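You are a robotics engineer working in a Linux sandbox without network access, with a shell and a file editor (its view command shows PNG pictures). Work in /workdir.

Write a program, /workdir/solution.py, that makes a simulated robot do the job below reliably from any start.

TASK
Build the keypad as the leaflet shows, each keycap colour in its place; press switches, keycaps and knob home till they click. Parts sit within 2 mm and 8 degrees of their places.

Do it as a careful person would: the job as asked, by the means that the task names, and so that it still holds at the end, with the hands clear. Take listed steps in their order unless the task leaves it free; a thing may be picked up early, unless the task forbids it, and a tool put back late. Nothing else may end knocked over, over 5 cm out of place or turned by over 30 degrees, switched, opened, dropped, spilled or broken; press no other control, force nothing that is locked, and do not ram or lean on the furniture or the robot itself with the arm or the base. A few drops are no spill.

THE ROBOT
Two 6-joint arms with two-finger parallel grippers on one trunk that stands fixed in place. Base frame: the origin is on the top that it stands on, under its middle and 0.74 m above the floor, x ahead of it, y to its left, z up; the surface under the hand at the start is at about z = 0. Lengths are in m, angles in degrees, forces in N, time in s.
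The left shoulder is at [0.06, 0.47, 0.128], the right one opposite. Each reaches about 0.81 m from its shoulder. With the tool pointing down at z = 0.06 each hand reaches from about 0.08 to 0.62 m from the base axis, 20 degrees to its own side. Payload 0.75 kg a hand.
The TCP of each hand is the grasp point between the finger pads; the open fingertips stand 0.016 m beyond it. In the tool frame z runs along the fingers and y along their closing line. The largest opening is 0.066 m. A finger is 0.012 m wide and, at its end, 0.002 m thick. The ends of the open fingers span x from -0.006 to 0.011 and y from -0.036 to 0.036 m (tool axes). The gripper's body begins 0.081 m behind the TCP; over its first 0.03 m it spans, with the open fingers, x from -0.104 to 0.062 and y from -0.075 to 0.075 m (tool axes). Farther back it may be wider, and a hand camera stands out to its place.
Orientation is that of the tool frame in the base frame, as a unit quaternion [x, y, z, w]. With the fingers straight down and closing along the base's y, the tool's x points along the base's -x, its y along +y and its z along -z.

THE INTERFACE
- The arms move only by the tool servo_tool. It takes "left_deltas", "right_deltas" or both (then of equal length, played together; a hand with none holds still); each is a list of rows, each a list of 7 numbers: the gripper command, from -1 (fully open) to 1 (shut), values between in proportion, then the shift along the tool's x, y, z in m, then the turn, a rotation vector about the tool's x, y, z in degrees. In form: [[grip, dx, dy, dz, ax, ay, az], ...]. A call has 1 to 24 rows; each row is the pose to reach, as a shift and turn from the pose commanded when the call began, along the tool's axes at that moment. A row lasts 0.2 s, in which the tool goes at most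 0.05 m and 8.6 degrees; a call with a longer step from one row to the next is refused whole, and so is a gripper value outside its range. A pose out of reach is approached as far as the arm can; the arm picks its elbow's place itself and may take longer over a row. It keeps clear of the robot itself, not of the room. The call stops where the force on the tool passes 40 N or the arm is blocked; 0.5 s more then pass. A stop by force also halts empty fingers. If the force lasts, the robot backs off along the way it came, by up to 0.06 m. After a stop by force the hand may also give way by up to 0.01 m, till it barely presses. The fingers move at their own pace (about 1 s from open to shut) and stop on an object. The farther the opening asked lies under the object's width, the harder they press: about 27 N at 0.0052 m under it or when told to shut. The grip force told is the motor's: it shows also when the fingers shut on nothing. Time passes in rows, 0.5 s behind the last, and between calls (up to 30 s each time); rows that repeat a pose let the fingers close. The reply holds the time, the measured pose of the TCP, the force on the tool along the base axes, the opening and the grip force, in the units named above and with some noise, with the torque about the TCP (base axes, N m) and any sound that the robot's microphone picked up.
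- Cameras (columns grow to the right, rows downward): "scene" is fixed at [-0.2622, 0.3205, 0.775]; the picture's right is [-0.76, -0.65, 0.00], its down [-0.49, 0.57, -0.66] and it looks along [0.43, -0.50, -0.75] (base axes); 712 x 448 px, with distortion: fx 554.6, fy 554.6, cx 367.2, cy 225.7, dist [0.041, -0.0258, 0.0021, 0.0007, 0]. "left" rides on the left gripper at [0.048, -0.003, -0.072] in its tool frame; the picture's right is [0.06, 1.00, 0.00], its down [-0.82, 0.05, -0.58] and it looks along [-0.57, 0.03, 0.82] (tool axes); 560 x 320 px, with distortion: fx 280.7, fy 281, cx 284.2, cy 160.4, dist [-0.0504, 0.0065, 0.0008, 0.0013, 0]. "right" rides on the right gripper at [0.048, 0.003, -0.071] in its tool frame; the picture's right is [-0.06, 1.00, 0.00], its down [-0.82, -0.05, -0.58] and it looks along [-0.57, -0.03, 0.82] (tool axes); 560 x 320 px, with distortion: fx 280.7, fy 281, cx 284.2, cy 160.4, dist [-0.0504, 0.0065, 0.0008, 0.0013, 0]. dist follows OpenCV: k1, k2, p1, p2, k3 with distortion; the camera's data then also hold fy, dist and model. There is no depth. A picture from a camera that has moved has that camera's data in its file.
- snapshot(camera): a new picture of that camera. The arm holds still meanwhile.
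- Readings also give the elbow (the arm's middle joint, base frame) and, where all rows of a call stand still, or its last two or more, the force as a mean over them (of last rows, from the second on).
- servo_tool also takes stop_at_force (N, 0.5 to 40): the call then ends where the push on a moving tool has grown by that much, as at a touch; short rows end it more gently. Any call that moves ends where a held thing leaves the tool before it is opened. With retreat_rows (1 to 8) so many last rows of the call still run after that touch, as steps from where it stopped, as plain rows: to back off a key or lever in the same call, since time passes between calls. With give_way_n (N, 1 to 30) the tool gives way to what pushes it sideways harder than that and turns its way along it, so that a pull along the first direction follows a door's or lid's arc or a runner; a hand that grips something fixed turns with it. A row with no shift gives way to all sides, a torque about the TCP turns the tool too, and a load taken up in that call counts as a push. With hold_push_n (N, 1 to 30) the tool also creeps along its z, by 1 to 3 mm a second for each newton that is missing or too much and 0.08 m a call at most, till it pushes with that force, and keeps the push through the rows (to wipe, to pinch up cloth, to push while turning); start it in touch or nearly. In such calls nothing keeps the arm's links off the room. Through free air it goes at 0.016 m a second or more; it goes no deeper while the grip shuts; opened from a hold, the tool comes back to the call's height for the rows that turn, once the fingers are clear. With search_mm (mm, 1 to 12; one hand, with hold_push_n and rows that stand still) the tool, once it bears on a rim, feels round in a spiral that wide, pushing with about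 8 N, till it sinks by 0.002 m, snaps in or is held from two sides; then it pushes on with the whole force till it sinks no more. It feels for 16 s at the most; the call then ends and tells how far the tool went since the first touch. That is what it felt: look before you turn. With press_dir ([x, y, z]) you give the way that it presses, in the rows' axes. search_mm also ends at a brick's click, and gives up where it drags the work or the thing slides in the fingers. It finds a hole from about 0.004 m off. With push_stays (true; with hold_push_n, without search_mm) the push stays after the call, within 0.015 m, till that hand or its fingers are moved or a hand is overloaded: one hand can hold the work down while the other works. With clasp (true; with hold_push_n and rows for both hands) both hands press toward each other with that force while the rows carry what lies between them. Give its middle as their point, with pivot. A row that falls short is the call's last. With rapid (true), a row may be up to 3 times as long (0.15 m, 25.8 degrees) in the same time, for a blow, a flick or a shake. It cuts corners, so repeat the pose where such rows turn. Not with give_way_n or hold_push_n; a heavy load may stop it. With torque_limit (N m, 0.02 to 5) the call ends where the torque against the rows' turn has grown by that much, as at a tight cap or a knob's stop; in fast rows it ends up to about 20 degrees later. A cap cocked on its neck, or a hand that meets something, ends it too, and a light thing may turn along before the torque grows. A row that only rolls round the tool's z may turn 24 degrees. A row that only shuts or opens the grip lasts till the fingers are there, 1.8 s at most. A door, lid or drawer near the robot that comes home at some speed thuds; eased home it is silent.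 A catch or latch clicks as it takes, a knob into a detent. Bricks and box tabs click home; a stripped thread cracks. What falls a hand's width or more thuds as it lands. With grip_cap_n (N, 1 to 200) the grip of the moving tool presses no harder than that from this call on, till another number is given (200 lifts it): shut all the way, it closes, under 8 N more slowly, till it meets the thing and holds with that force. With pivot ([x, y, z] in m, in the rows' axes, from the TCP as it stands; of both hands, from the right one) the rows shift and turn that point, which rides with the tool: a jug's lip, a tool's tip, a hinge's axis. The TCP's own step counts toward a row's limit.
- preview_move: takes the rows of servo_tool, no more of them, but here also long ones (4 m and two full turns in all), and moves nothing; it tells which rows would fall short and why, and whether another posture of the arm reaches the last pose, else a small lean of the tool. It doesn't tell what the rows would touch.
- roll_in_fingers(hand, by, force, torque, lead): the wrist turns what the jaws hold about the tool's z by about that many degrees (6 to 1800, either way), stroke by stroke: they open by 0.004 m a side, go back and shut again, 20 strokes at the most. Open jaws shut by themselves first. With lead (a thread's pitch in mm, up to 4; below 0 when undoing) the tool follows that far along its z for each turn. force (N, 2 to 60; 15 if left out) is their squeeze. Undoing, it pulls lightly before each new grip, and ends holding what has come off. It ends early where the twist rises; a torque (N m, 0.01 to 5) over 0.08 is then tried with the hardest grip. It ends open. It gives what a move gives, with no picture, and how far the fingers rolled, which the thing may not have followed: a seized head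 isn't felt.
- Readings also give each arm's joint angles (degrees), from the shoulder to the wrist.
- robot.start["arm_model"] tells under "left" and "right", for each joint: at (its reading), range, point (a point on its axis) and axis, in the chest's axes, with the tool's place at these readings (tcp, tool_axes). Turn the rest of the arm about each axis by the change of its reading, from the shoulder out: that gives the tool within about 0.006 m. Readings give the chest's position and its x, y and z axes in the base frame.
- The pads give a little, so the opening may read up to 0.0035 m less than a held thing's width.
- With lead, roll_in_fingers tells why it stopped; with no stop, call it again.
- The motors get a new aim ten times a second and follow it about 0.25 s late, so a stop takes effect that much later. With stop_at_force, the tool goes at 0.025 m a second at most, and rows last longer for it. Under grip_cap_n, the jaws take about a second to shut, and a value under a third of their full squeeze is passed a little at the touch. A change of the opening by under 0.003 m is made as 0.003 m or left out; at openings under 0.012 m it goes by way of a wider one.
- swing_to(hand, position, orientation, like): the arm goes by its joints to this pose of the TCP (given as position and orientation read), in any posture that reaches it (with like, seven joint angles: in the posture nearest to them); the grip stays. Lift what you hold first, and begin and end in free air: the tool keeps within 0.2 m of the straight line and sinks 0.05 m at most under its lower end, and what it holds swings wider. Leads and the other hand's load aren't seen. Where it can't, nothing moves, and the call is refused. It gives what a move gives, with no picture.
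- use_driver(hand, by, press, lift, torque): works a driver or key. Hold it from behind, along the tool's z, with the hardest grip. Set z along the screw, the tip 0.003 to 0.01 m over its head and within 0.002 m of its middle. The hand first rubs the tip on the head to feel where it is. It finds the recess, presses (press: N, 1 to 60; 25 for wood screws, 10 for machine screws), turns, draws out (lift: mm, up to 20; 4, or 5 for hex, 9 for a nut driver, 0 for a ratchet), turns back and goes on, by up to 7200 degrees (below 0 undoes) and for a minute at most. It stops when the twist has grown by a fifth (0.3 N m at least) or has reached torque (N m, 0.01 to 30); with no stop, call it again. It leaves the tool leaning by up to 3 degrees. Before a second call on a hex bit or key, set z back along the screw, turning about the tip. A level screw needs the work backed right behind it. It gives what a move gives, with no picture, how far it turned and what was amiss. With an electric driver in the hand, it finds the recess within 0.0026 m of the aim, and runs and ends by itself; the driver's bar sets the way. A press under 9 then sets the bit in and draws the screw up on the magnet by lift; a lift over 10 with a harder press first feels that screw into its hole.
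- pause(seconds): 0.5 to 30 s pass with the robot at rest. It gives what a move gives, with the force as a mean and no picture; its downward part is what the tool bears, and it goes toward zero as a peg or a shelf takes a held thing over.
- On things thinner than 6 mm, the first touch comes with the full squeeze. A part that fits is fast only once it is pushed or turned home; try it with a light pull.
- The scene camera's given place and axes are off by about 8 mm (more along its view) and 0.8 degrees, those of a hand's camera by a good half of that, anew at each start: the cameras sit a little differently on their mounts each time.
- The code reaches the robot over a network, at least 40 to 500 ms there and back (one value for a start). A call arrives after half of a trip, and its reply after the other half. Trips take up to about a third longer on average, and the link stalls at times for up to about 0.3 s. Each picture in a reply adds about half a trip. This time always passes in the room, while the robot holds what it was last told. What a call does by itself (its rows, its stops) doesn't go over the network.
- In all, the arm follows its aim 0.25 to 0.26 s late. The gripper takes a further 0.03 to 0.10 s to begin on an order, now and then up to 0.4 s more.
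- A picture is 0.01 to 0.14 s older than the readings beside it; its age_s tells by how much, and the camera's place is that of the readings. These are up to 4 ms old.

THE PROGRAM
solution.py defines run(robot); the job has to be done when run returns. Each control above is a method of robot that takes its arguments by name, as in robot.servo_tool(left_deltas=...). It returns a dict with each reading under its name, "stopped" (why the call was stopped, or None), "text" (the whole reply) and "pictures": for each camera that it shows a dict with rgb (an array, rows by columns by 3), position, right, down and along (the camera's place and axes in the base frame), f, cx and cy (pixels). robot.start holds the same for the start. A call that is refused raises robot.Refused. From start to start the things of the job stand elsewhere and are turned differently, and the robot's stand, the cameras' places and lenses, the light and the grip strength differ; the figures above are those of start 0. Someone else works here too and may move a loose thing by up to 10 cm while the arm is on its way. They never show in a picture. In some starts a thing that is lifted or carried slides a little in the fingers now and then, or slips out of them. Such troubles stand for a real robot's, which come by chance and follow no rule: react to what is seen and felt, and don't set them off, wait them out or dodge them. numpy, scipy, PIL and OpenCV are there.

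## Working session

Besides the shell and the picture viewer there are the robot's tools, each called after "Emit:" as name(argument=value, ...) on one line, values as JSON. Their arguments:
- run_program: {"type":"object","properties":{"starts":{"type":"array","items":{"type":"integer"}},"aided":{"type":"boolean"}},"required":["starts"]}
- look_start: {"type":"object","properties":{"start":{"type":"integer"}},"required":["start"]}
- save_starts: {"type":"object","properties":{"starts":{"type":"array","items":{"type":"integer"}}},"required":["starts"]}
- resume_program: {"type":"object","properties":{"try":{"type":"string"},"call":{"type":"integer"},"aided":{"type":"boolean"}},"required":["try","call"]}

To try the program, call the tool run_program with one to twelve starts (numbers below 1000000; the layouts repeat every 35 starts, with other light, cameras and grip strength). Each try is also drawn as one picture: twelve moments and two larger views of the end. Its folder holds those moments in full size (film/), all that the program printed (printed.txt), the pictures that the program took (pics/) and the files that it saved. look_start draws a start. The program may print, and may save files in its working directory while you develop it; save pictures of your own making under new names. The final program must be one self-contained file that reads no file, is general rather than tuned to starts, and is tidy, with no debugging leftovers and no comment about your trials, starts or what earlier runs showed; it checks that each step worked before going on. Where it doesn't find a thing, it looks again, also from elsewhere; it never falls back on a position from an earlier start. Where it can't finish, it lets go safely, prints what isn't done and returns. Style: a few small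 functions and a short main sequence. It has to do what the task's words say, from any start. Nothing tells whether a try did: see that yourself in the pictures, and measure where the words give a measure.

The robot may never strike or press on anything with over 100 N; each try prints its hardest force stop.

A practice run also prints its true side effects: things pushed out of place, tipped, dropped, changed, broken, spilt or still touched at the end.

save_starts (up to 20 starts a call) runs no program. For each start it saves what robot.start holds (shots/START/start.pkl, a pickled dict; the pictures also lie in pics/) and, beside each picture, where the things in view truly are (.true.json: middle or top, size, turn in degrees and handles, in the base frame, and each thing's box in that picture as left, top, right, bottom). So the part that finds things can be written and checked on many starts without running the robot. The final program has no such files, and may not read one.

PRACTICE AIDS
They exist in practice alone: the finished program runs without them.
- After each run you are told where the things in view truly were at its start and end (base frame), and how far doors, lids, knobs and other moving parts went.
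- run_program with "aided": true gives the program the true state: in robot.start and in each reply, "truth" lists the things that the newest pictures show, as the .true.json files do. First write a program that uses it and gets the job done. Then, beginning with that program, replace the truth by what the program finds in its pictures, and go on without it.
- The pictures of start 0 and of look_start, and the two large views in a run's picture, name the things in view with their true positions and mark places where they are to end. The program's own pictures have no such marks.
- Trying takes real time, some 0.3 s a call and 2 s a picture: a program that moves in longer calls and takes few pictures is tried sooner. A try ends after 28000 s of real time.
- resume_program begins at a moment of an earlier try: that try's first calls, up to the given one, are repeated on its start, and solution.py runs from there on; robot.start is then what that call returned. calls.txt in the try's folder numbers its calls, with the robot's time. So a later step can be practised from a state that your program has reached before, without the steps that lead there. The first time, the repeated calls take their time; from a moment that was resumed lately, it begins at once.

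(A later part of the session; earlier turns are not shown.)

```bash
cd /workdir && sed -n 1,420p solution.py
```

```text
"""Builds the keypad of the leaflet: six switches, six keycaps and the knob, each pressed home.

The arms' readings are some degrees off, so everything is measured with the hands' cameras. Edge models
of the case, the parts and the fingers are fitted to the pictures, and one Kalman filter learns from them
both where the things are and how the arms err. Each part is pressed until it is heard to click.
A part that has been moved or has slipped is searched for and taken again.
"""

import re
from collections import namedtuple
from contextlib import suppress
from copy import copy
from itertools import product

import cv2
import numpy as np
from scipy.ndimage import gaussian_filter
from scipy.spatial import ConvexHull
from scipy.spatial.transform import Rotation

MM = 0.001
DEG = np.pi / 180


# ---------------------------------------------------------------- poses

def pose(position=(0, 0, 0), rotation=None):
    matrix = np.eye(4)
    matrix[:3, 3] = position
    if rotation is not None:
        matrix[:3, :3] = rotation
    return matrix


def about_y(angle):
    c, s = np.cos(angle), np.sin(angle)
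    return np.array([[c, 0, s], [0, 1, 0], [-s, 0, c]])


def about_z(angle):
    c, s = np.cos(angle), np.sin(angle)
    return np.array([[c, -s, 0], [s, c, 0], [0, 0, 1]])


def flat(x, y, yaw, z=0.0):
    """The pose of something that stands level."""
    return pose((x, y, z), about_z(yaw))


def from_twist(twist):
    return pose(twist[:3], cv2.Rodrigues(np.array(twist[3:], float))[0])


def to_twist(matrix):
    return np.r_[matrix[:3, 3], Rotation.from_matrix(matrix[:3, :3]).as_rotvec()]


def inverse(matrix):
    rotation = matrix[:3, :3].T
    return pose(-rotation @ matrix[:3, 3], rotation)


def apply(matrix, points):
    return np.asarray(points) @ matrix[:3, :3].T + matrix[:3, 3]


def raised(matrix, height):
    return pose((0, 0, height)) @ matrix


def heading(matrix):
    return np.arctan2(matrix[1, 0], matrix[0, 0])


def distance_between(first, second):
    return np.linalg.norm(first[:2, 3] - second[:2, 3])


def pointing_down(position, yaw, tilt=0.0):
    """A tool pose whose camera faces along yaw; tilt swings the fingers that way too."""
    return pose(position, about_z(yaw) @ about_y(np.pi - tilt))


# ---------------------------------------------------------------- kinematics

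UPPER_ARM = np.array([0.05955, 0.0, 0.3])
FOREARM = 0.3
WRIST_TO_TCP = 0.1998


def forward(shoulder, q):
    """The tool's pose at the joint angles q; all roll joints count anticlockwise."""
    upper = about_z(q[0]) @ about_y(q[1])
    fore = upper @ about_y(q[2])
    tool = fore @ about_z(q[3]) @ about_y(q[4]) @ about_z(q[5])
    return pose(shoulder + upper @ UPPER_ARM + fore[:, 2] * FOREARM + tool[:, 2] * WRIST_TO_TCP, tool)


def backward(shoulder, tool):
    """The elbow-up joint angles for a tool pose; beyond reach, those of the arm stretched toward it."""
    wrist = tool[:3, 3] - tool[:3, 2] * WRIST_TO_TCP - shoulder
    upper = np.linalg.norm(UPPER_ARM)
    span = np.clip(np.linalg.norm(wrist), 0.01, upper + FOREARM - 0.1 * MM)
    lean = np.arctan2(np.hypot(*wrist[:2]), wrist[2])
    first = lean - np.arccos((upper ** 2 + span ** 2 - FOREARM ** 2) / (2 * upper * span))
    second = lean + np.arccos((FOREARM ** 2 + span ** 2 - upper ** 2) / (2 * FOREARM * span))
    swing, lift = np.arctan2(wrist[1], wrist[0]), first - np.arctan2(UPPER_ARM[0], UPPER_ARM[2])
    rest = (about_z(swing) @ about_y(second)).T @ tool[:3, :3]
    return np.array([swing, lift, second - lift, np.arctan2(rest[1, 2], rest[0, 2]),
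                     np.arccos(np.clip(rest[2, 2], -1, 1)), np.arctan2(rest[2, 1], -rest[2, 0])])


def jacobian(shoulder, q):
    """The tool's twist, in its own axes, for a turn of each joint."""
    back = inverse(forward(shoulder, q))
    return np.array([to_twist(back @ forward(shoulder, q + step)) for step in np.eye(6) * 1e-6]).T / 1e-6


def fused_joints(shoulder, q, tool):
    """The joint angles that agree best with both the rounded joint readings and the tool's reading."""
    weights = 0.033 * DEG / np.repeat([0.1 * MM, 0.06 * DEG], 3)
    slopes = jacobian(shoulder, q) * weights[:, None]
    miss = weights * to_twist(inverse(forward(shoulder, q)) @ tool)
    return q + np.linalg.solve(slopes.T @ slopes + np.eye(6), slopes.T @ miss)


# ---------------------------------------------------------------- shapes (sizes in mm)

def rectangle(width, depth, z, x=0.0, y=0.0):
    return np.array([[x + i * width / 2, y + j * depth / 2, z] for i, j in ((-1, -1), (1, -1), (1, 1), (-1, 1))])


def square(size, z, x=0.0, y=0.0):
    return rectangle(size, size, z, x, y)


def circle(diameter, z, x=0.0, y=0.0, corners=24):
    angles, radius = np.arange(corners) * 2 * np.pi / corners, diameter / 2 / np.cos(np.pi / corners)
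    return np.c_[x + np.cos(angles) * radius, y + np.sin(angles) * radius, np.full(corners, z)]


def four_fold(corners, z):
    """The ring that repeats these corners at each quarter turn."""
    return np.vstack([np.c_[corners, np.full(len(corners), z)] @ about_z(turn * np.pi / 2).T for turn in range(4)])


def outline(*rings):
    return [edge for ring in rings for edge in zip(ring, np.roll(ring, -1, axis=0))]


class Shape:
    """Edges, sampled as points with directions, and the convex solids that can hide them.

    Marks are edges that show whatever the light and the background are.
    """

    def __init__(self, edges, solids=(), marks=(), spacing=1.5):
        self.edges, self.solids = np.array([*marks, *edges], float), [np.array(solid, float) for solid in solids]
        starts, spans = self.edges[:, 0], self.edges[:, 1] - self.edges[:, 0]
        lengths = np.linalg.norm(spans, axis=1)
        counts = np.maximum(lengths // spacing - 1, 1).astype(int)
        self.edge_of = np.repeat(np.arange(len(counts)), counts)
        shares = np.concatenate([(np.arange(count) + 1) / (count + 1) for count in counts])
        self.points = (starts[self.edge_of] + spans[self.edge_of] * shares[:, None]) * MM
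        self.marked = self.edge_of < (len(marks) or len(edges))
        self.along = (spans / lengths[:, None])[self.edge_of]
        self.faces = [np.unique(ConvexHull(solid * MM).equations.round(7), axis=0) for solid in self.solids]

    def unhidden(self, eye):
        """Which points have a free line of sight to the eye."""
        free = np.ones(len(self.points), bool)
        for faces in self.faces:
            near = self.points @ faces[:, :3].T + faces[:, 3] + 0.05 * MM
            far = eye @ faces[:, :3].T + faces[:, 3]
            crossing = near / (near - far + 1e-12)
            enters = np.where(near > 0, np.where(far > 0, 2, crossing), 0).max(axis=1)
            leaves = np.where((near <= 0) & (far > 0), crossing, 1).min(axis=1)
            free &= enters >= leaves
        return free


def switch_shape():
    foot, skirt, waist, top = square(13.75, 0), square(14.85, 5.65), square(14.65, 9.3), square(12.3, 11)
    edges = outline(foot, skirt, waist, top) + list(zip(foot, square(13.75, 4.6))) + list(zip(skirt, waist))
    solids = [np.r_[foot, square(13.75, 5.65)], np.r_[skirt, waist, top], np.r_[square(3.5, 11), square(3.5, 15)]]
    return Shape(edges, solids, outline(square(6.83, 11.05)))


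def cap_shape(legend=()):
    foot, top = square(17.6, 0), square(15.5, 10)
    return Shape(outline(foot, top, square(4.8, 0)) + list(zip(foot, top)), [np.r_[foot, top]], outline(*legend))


def knob_shape():
    foot, shoulder, top = circle(26.1, 0), circle(26, 15.2), circle(24.5, 16)
    return Shape(outline(foot, shoulder, circle(7.6, 0, corners=16)), [np.r_[foot, shoulder, top]], outline(top))


PLATE = 18.0
SOCKETS = [(x, y) for y in (20, -20) for x in (-46, -21, 4)]
SHAFT = (42.25, -10.15)

# body, top, grip: heights over the part's foot, the last one of the fingertips that hold it.
# mouth, entered, home: heights of that foot in the case at the first touch, once it is safely in, and after the click.
# within: how well it must be lined up. turns: in how many ways it fits. leans: the angles at which it can lie.
# clear: the share of its edges that a close picture shows at the least.
# sure: the score that proves it when it has fallen.
Kind = namedtuple("Kind", "shape width body top grip mouth entered home within turns leans clear sure")
SWITCH = Kind(switch_shape(), width=15.6, body=11, top=15, grip=7.5, mouth=PLATE, entered=15.8, home=13.2,
              within=0.55, turns=4, leans=(0, 40, 78, 90, 99, 127, 139), clear=0.62, sure=1.6)
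CAP = Kind(cap_shape(), width=17.6, body=10, top=10, grip=3, mouth=28.2, entered=26.6, home=25,
           within=0.8, turns=4, leans=(0, 30, 65, 97, 150, 180), clear=0.7, sure=2.0)
KNOB = Kind(knob_shape(), width=26.1, body=16, top=16, grip=6, mouth=32, entered=27.5, home=21,
            within=0.7, turns=24, leans=(0, 30, 60, 90, 120, 150, 180), clear=0.45, sure=1.6)

# The keycaps in the order of the sockets, with the outlines of their legends.
KEYCAPS = {
    "red keycap": cap_shape([circle(7.4, 10, corners=12)]),
    "yellow keycap": cap_shape([four_fold([(4.15, -1), (4.15, 1), (1, 1)], 10)]),
    "green keycap": cap_shape([four_fold([(4.55, 0)], 10)]),
    "blue keycap": cap_shape([square(6.55, 10)]),
    "white keycap": cap_shape([square(2.9, 10, x, y) for x in (-2.2, 2.2) for y in (-2.2, 2.2)]),
    "purple keycap": cap_shape([four_fold([(5.4, 0), (1.27, 1.27)], 10)]),
}

# The leaflet's steps: back row before front row, switches before keycaps, the knob last.
STEPS = [*(("switch", socket) for socket in SOCKETS), *zip(KEYCAPS, SOCKETS), ("knob", SHAFT)]


def kind_of(name):
    return {"switch": SWITCH, "knob": KNOB}.get(name, CAP)


def shape_of(name):
    return KEYCAPS.get(name, kind_of(name).shape)


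def half_size(kind):
    return np.array([kind.width / 2, kind.width / 2, kind.body]) * MM


def opening(kind, play, skew=0.0):
    return (kind.width * (np.cos(skew) + abs(np.sin(skew))) + play) * MM


def in_case(xy, z, turn=0.0):
    return flat(xy[0] * MM, xy[1] * MM, turn, z * MM)


def beyond_case(points, case):
    """How far points lie outside the case, along its length and its width; below zero within it."""
    return np.abs(apply(inverse(case), points)[..., :2]) - (0.066, 0.039)


def case_shape(seated=()):
    """The case with parts on it, given as pairs of a shape and its offset."""
    top = rectangle(132, 78, PLATE)
    edges = outline(top, rectangle(32, 14, PLATE, 42.5, 22), *[square(14.35, PLATE, x, y) for x, y in SOCKETS])
    solids = [np.r_[circle(6, PLATE, *SHAFT, 8), circle(6, 32, *SHAFT, 8)], np.r_[top, rectangle(132, 78, 0)]]
    for shape, offset in seated:
        edges += list(shape.edges + offset)
        solids += [solid + offset for solid in shape.solids]
    return Shape(edges, solids, spacing=2.2)


# A finger as the hand's camera sees it, y counted outward from its pad: flank, two tip corners, inner edge.
FINGER = np.array([[14.03, 16.63, -15.87], [8.41, 0.09, 16.32], [-1.59, -0.15, 15.13], [-20.18, 5.06, -35.0]])
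TIPS = np.array([3.4, 0.0, 15.8]) * MM


def finger_outline(width, side):
    return (FINGER + (0, width / MM / 2, 0)) * (1, side, 1)


def fingers_shape(width):
    outlines = [finger_outline(width, side) for side in (-1, 1)]
    return Shape([edge for corners in outlines for edge in zip(corners, corners[1:])])


# ---------------------------------------------------------------- pictures

DIRECTIONS = 12


def camera_pose(picture):
    axes = np.array([picture["right"], picture["down"], picture["along"]]).T
    return pose(picture["position"], Rotation.from_matrix(axes).as_matrix())


def sample(image, pixels):
    pixels = np.asarray(pixels, np.float32)
    return cv2.remap(image, pixels[..., 0], pixels[..., 1], cv2.INTER_CUBIC, borderMode=cv2.BORDER_REPLICATE)


def blurred(image, radius):
    return cv2.GaussianBlur(image, (0, 0), radius)


def edge_maps(image, clear):
    """For each of several directions across an edge: how clearly each pixel shows such an edge."""
    smooth = blurred(image, 0.8)
    across, down = cv2.Sobel(smooth, -1, 1, 0) / 8, cv2.Sobel(smooth, -1, 0, 1) / 8
    total = np.sum(across ** 2 + down ** 2, axis=2)
    angles = np.arange(DIRECTIONS) * np.pi / DIRECTIONS
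    shares = [np.sum((across * np.cos(a) + down * np.sin(a)) ** 2, axis=2) / (total + 1e-3) for a in angles]
    strength = np.sqrt(total) / (np.sqrt(total) + 8)
    return [np.where(clear, share ** 4 * strength - 0.27 * strength, 0).astype(np.float32) for share in shares]


def shifted_scores(maps, pixels, normals, low, size):
    """How well edge points match the maps at every shift from low on, as a table of that size."""
    bins = np.round(np.arctan2(normals[:, 1], normals[:, 0]) * DIRECTIONS / np.pi).astype(int) % DIRECTIONS
    scores = np.zeros((size[1], size[0]), np.float32)
    height, width = maps[0].shape
    for (u, v), direction in zip(np.round(pixels + low).astype(int), bins):
        left, top, right, bottom = max(u, 0), max(v, 0), min(u + size[0], width), min(v + size[1], height)
        if left < right and top < bottom:
            scores[top - v:bottom - v, left - u:right - u] += maps[direction][top:bottom, left:right]
    return scores


class Shot:
    """A picture from a hand's camera, with the joint readings that go with it."""

    last_mapped = None, None

    def __init__(self, arm, picture):
        self.arm = arm
        self.image = picture["rgb"].astype(np.float32)
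        self.focal, self.centre = np.array([picture["f"], picture["fy"]]), np.array([picture["cx"], picture["cy"]])
        self.distortion = picture["dist"]
        self.q = arm.q
        self.clear = np.zeros(self.image.shape[:2], np.uint8)
        self.clear[3:-3, 3:-3] = 1

    def camera(self, state=None):
        return self.arm.camera(self.q, state)

    def project(self, points):
        k1, k2, p1, p2, _ = self.distortion
        x, y = np.moveaxis(np.clip(points[..., :2] / np.maximum(points[..., 2:], 0.01), -1.6, 1.6), -1, 0)
        r2 = x * x + y * y
        gain = 1 + k1 * r2 + k2 * r2 * r2
        bent = (x * gain + 2 * p1 * x * y + p2 * (r2 + 2 * x * x), y * gain + p1 * (r2 + 2 * y * y) + 2 * p2 * x * y)
        return np.stack(bent, axis=-1) * self.focal + self.centre

    def points_at(self, pixels, heights):
        """Where the rays of pixels come down to these heights."""
        plain = (np.reshape(pixels, (-1, 1, 2)) - self.centre) / self.focal
        plain = cv2.undistortPoints(plain, np.eye(3), np.array(self.distortion))[:, 0]
        camera = self.camera()
        rays = np.c_[plain, np.ones(len(plain))] @ camera[:3, :3].T
        return camera[:3, 3] + rays * ((heights - camera[2, 3]) / np.minimum(rays[:, 2], -0.1))[:, None]

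    def shows(self, pixels):
        u, v = np.moveaxis(np.clip(np.round(pixels).astype(int), 0, np.array(self.clear.shape[::-1]) - 1), -1, 0)
        return self.clear[v, u] > 0

    def cover(self, polygon, border=5):
        self.clear, polygon = self.clear.copy(), [np.round(polygon).astype(np.int32)]
        cv2.fillPoly(self.clear, polygon, 0)
        cv2.polylines(self.clear, polygon, True, 0, border)

    def cover_solid(self, view, corners, border=5):
        """Covers the convex solid with these corners, which it samples, as they may lie behind the camera."""
        chords = corners[:, None] + (corners - corners[:, None]) * np.linspace(0, 1, 9)[:, None, None, None]
        points = apply(view, chords.reshape(-1, 3))
        pixels = self.project(points[points[:, 2] > 0.02]).astype(np.float32)
        if len(pixels):
            self.cover(cv2.convexHull(pixels)[:, 0], border)

    def cover_fingers(self):
        for side in (-1, 1):
            corners = finger_outline(self.arm.width, side)
            pixels = self.project(apply(inverse(self.arm.mount()), corners * MM))
            flank, _, _, inner = pixels
            below = inner + 3 * (inner - pixels[2])
            self.cover(np.r_[[flank + (600 * side, 0)], pixels, [below, below + (900 * side, 0)]], border=7)

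    def maps(self):
        """The edge maps of what is not covered. They are large, so only the latest are kept."""
        if Shot.last_mapped[0] is not self.clear:
            Shot.last_mapped = self.clear, edge_maps(self.image, self.clear > 0)
        return Shot.last_mapped[1]

    def trace(self, shape, view):
        """Where a shape's points fall, the directions across their edges, and which are unhidden."""
        points = apply(view, shape.points)
        pixels = self.project(points)
        along = self.project(points + shape.along @ view[:3, :3].T * MM) - pixels
        lengths = np.linalg.norm(along, axis=1)
        broadside = lengths * points[:, 2] > 0.2 * MM * self.focal[0]
        normals = along[:, ::-1] * (1, -1) / (lengths[:, None] + 1e-9)
        return pixels, normals, broadside & shape.unhidden(inverse(view)[:3, 3])

    def nearest_edges(self, pixels, normals, reach):
        """How far along its normal the clearest edge lies from each pixel, and its contrast."""
        steps = np.arange(-reach - 1.5, reach + 1.6, 0.5)
        lines = pixels[:, None] + normals[:, None] * steps[:, None]
        sideways = normals[:, None, ::-1] * (1, -1)
        colours = sum(sample(self.image, lines + sideways * side) for side in (-1, 0, 1)) / 3
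        contrast = np.linalg.norm(colours[:, 4:] - colours[:, :-4], axis=2)
        before, middle, after, steps = contrast[:, :-2], contrast[:, 1:-1], contrast[:, 2:], steps[3:-3]
        merit = ((middle >= before) & (middle >= after)) * np.minimum(middle, 40) * np.exp(-(steps / reach) ** 2)
        best = np.arange(len(pixels)), merit.argmax(axis=1)
        bend = np.minimum(before[best] - 2 * middle[best] + after[best], -1e-6)
        offsets = steps[best[1]] + np.clip(0.25 * (before[best] - after[best]) / bend, -0.5, 0.5)
        return offsets, np.where(merit[best] > 0, middle[best], 0)


# ---------------------------------------------------------------- fitting shapes

class Fit:
    """A shape's pose in a picture: the expected view, bent by a twist until its edges match."""

    PIXEL_NOISE, EDGE_BIAS = 0.3, 0.2

    def __init__(self, shot, shape, view, prior, twist, reaches=(3.5, 2.5, 2.0, 1.5, 1.5)):
        self.twist, self.covariance, self.support, self.matched = twist, prior, 0.0, 0
        certainty = np.linalg.inv(prior)
```

```bash
cd /workdir && sed -n 1860,2125p solution.py; cp solution.py /tmp/final_v3.py; python -m pyflakes solution.py 2>/dev/null | head
```

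```text
        arm.shut(GENTLE)
        if not part.feels_right(arm.width, choice.skew):
            arm.open_to(width)
            raise Lost(part)
        self.take_up(part, grip, choice.skew)
        arm.move(raised(arm.tool(), 0.02))
        self.bench.look()

    def take_up(self, part, grip, skew=0.0):
        """From now on the part rides with the fingers, which have shut on it and turned it square to themselves."""
        hold = inverse(grip.tool)
        hold[[0, 2], 3] = (inverse(grip.arm.tool()) @ part.place())[[0, 2], 3]
        part.put(hold @ flat(0, 0, -skew / 2), part.TAKEN + spread(2, 0, 0, 17) * abs(skew) / SKEWS[-1], grip.arm)

    def let_go(self, part, place, play):
        arm = part.holder
        arm.relax()
        arm.open_to(opening(part.kind, play))
        part.put(place, spread(2, 0.2, 0.1, 4))
        self.last_seen = place[:2, 3]
        arm.move(raised(arm.tool(), 0.028))

    def put_down(self, part, rest):
        arm = part.holder
        place = rest @ flat(0, 0, self.planner.choose(Grip(arm, inverse(part.place())), part.kind, rest).turn)
        self.room.travel(arm, raised(place @ inverse(part.place()), 0.03))
        self.bench.look()
        arm.move(raised(place @ inverse(part.place()), 0.006))
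        arm.lower((arm.tool() @ part.place() - rest)[2, 3])
        self.let_go(part, levelled(arm.tool() @ part.place()), ROOMY)

    def insert(self, part, socket):
        """Sets the held part into its socket and presses it as far as the grip allows; tells whether it went in."""
        arm, kind, aim = part.holder, part.kind, np.zeros(2)

        def goal(height):
            return socket(kind.mouth + 2.5) @ pose((*aim, height)) @ inverse(part.place())

        def foot():
            """In mm, how far off the middle and how high the part's foot is, and whether it is seen upright."""
            self.bench.look_at_case()
            place = inverse(socket(0)) @ arm.tool() @ part.place()
            return place[:2, 3] / MM, place[2, 3] / MM, part.hold_known and place[2, 2] > np.cos(7 * DEG)

        self.room.travel(arm, goal(HOVER - (kind.mouth + 2.5) * MM))
        foot()
        arm.squeeze = FIRM
        for _ in range(5):
            tips_touch_first = apply(inverse(part.place()), FINGER_POINTS)[:, 2].min() < (PLATE - kind.entered) * MM
            if tips_touch_first or self.room.margin(arm, goal(0), arm.width, berth=0) < -0.004:
                break
            arm.move(goal(5.5 * MM), 0.006)
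            foot()
            arm.lower(self.line_up(arm, goal, kind.within * MM) + (kind.mouth + 2.5 - kind.entered) * MM)
            if self.clicked():
                return True
            miss, depth, upright = foot()
            entered = upright and depth < kind.entered and np.hypot(*miss) < 2.5
            if entered or upright and np.hypot(*miss) < kind.within + 0.3:
                arm.press((depth - kind.home) * MM)
                if self.clicked():
                    return True
                miss, depth, upright = foot()
            if entered or upright and (depth < kind.entered + 0.2 or kind is CAP and np.hypot(*miss) < 0.6):
                return True
            arm.relax()
            aim = 0.5 * aim - 0.35 * np.clip(miss, -1, 1) * MM
        arm.move(lifted(arm.tool(), CRUISE))
        return False

    def tap(self, part, grip, socket):
        """Presses a part with the tips of the shut fingers."""
        arm, tilt = grip.arm, tilt_of(grip.tool)

        def goal(height):
            above = socket(part.kind.home + part.kind.top + 3.5) @ tips_at((0, 0, height), 0.0, tilt)
            return above @ pose((-np.sign(tilt + 0.1) * 2.5 * MM, 0, 0))

        self.bench.look_at_case()
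        arm.open_to(0)
        arm.lower(self.line_up(arm, goal, 1 * MM) + 2.5 * MM)
        if not self.clicked():
            arm.press(way=0.01)
        arm.relax()
        arm.move(raised(arm.tool(), 0.02))
        arm.open_to(opening(part.kind, SNUG))

    def comes_away(self, part, grip, socket):
        """Tries a part with a light pull: the fingers slide off one that is fast, and lift one that is not."""
        arm = grip.arm
        part.put(socket(part.kind.home + 0.5), spread(1, 1.5, 2, 3))
        if not part.observe(self.bench.look_at_case(), 0.55):
            raise Lost(part)
        self.line_up(arm, lambda height: raised(socket(part.kind.home + 1) @ grip.tool, height), 1.2 * MM, (1, 1, 1))
        arm.shut(LIGHT)
        gripped = arm.width
        self.take_up(part, grip)
        try:
            lifted_freely = arm.move(raised(arm.tool(), 0.02), 0.002)
        except Slipped:
            lifted_freely = False
        if gripped < (part.kind.width - 4) * MM:
            raise Lost(part)
        return lifted_freely and arm.width > gripped - 2 * MM

    def socket(self, xy, turn):
        """The pose of a part's foot at a socket, as a function of its height in mm."""
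        return lambda height: self.case.place() @ in_case(xy, height, turn)

    def press_home(self, part, grip, xy, socket):
        """Sees to it that a part in its socket clicks.

        A silent one is pulled: if loose, it stays in the hand; if fast, it is approached and pressed anew, twice more.
        """
        if not self.clicked():
            self.tap(part, grip, socket)
        if not self.clicked():
            if self.comes_away(part, grip, socket):
                return
            grip.arm.open_to(opening(part.kind, SNUG))
            self.presses_left -= 1
            if self.presses_left > 0:
                raise Lost(part)
        self.bench.parts.remove(part)
        self.bench.set_seated([*self.bench.seated, (part, xy)])

    def seat(self, part, xy, turn):
        """Puts the held part in and presses it home."""
        arm, socket = part.holder, self.socket(xy, turn)
        if self.insert(part, socket):
            grip = Grip(arm, grasp(part.kind, tilt_of(inverse(socket(0)) @ arm.tool())))
            self.let_go(part, socket(part.kind.home), SNUG)
            self.press_home(part, grip, xy, socket)

    def seat_dropped(self, part, xy):
        """Presses home a part that has dropped into its socket by itself."""
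        grip, turn = self.planner.plan_press(part.kind, xy)
        socket = self.socket(xy, turn)
        self.planner.failures.append(grip)
        self.bench.use(grip.arm)
        grip.arm.set_opening(opening(part.kind, SNUG))
        self.room.travel(grip.arm, socket(part.kind.home + 28) @ grip.tool)
        self.press_home(part, grip, xy, socket)

    def reopen(self, name, xy):
        """A step no longer counts as done; its part is looked for in its socket first."""
        self.bench.set_seated([(part, at) for part, at in self.bench.seated if (part.name, at) != (name, xy)])
        self.step_in_doubt, self.last_seen = (name, xy), (self.case.place() @ in_case(xy, 0))[:2, 3]

    def rescue(self, part):
        """Carries a fallen part to a free place and tips it toward upright; there it has to be found anew."""
        grip, choice, angle = self.planner.plan_rescue(part)
        self.pick(part, grip, choice)
        part.tip(choice.turn, angle)
        self.put_down(part, self.planner.rest_for(part))
        self.bench.parts.remove(part)

    def slide_case(self, part, xy, grip, way):
        """Holds the case by a part that has clicked home, and slides it over the table, bearing down a little.

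        If that part pops loose, its step has to be done again.
        """
        bench, arm, width = self.bench, grip.arm, opening(part.kind, SNUG)

        def goal(height):
            return raised(self.case.place() @ grip.tool, height)

        bench.use(arm)
        arm.set_opening(width)
        self.room.travel(arm, goal(0.03))
        bench.look_at_case()
        arm.move(goal(0.015))
        bench.look_at_case()
        self.line_up(arm, goal, 1.2 * MM, (1, 1, 1))
        arm.shut(FIRM)
        self.slides_left, bench.case_known = self.slides_left - 1, False
        with suppress(Slipped):
            for case in way[1:]:
                arm.move(raised(case @ grip.tool, -2 * MM), 0.003)
        arm.relax()
        arm.open_to(width)
        arm.move(raised(arm.tool(), 0.028))
        if self.ear.clicks < 0:
            self.reopen(part.name, xy)

    def attempt(self, name, xy, straight):
        """Finds and takes a part, then seats it or rests it for another grip."""
        bench = self.bench
        bench.arm.squeeze = GENTLE
        bench.search_case()
        if not bench.held():
            if self.step_in_doubt == (name, xy) and (part := bench.spot_in_socket(name, xy)):
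                bench.parts.append(part)
                return self.rescue(part) if isinstance(part, Fallen) else self.seat_dropped(part, xy)
            self.step_in_doubt = None
            if self.slides_left and bench.seated and self.planner.worst_seat(self.case.place()) > AWKWARD:
                if slide := self.planner.plan_slide():
                    return self.slide_case(*slide)
            bench.search_parts(name, self.known, self.last_seen)
            self.known = len(bench.candidates(name))
            if bench.arm.width > 0.04:
                bench.arm.open_to(0.03)
        if isinstance(bench.candidates(name)[0], Fallen):
            return self.rescue(bench.candidates(name)[0])
        plan = self.planner.plan(bench.candidates(name), xy, straight)
        if not plan.part.holder:
            self.pick(plan.part, plan.grip, plan.take)
        if plan.rest is not None:
            return self.put_down(plan.part, plan.rest)
        self.planner.failures.append(plan.grip)
        self.step_in_doubt = (name, xy)
        return self.seat(plan.part, xy, plan.seat.turn)

    def fit_part(self, name, xy, presses=3):
        """One step of the leaflet, begun anew wherever something is not as expected."""
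        bench, straight, steps = self.bench, True, self.bench.open_steps()
        self.planner.failures.clear()
        bench.dismissed.clear()
        self.ear.clicks, self.presses_left = 0, presses
        self.known = np.clip(len(bench.candidates(name)) + (self.step_in_doubt == (name, xy)), 1, bench.wanted(name))
        for _ in range(22):
            try:
                self.attempt(name, xy, straight)
                if bench.open_steps() != steps:
                    return
                straight = not bench.held()
            except Lost as lost:
                bench.forget(lost.thing)
                straight = True
            except Slipped:
                self.last_seen, straight = bench.arm.tool()[:2, 3], True
                if bench.held():
                    bench.forget(bench.held())
            except Blocked:
                continue
        raise Stuck("the " + name + " would not go in")

    def make_sure(self):
        """Each part must have clicked. While a click is missing, the keycaps and the knob are gone over in turn."""
        for name, xy in STEPS:
            if name != "switch" and self.ear.total < len(STEPS):
                self.reopen(name, xy)
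                self.fit_part(name, xy, presses=1)
        if self.ear.total < len(STEPS):
            raise Stuck("a part has not clicked home")

    def withdraw(self):
        """Puts down whatever is still in the hand, and takes the hand clear of the bench."""
        part = self.bench.held()
        if part:
            with suppress(*MISHAPS):
                self.put_down(part, self.planner.rest_for(part))
        with suppress(*MISHAPS):
            self.bench.park(self.bench.arm)


def run(robot):
    job = Job(robot)
    try:
        job.bench.survey()
        while steps := job.bench.open_steps():
            job.fit_part(*steps[0])
        job.make_sure()
    except MISHAPS as reason:
        print("Not done:", *(name + "," for name, _ in job.bench.open_steps()), "stopped by", repr(reason))
    job.withdraw()
```

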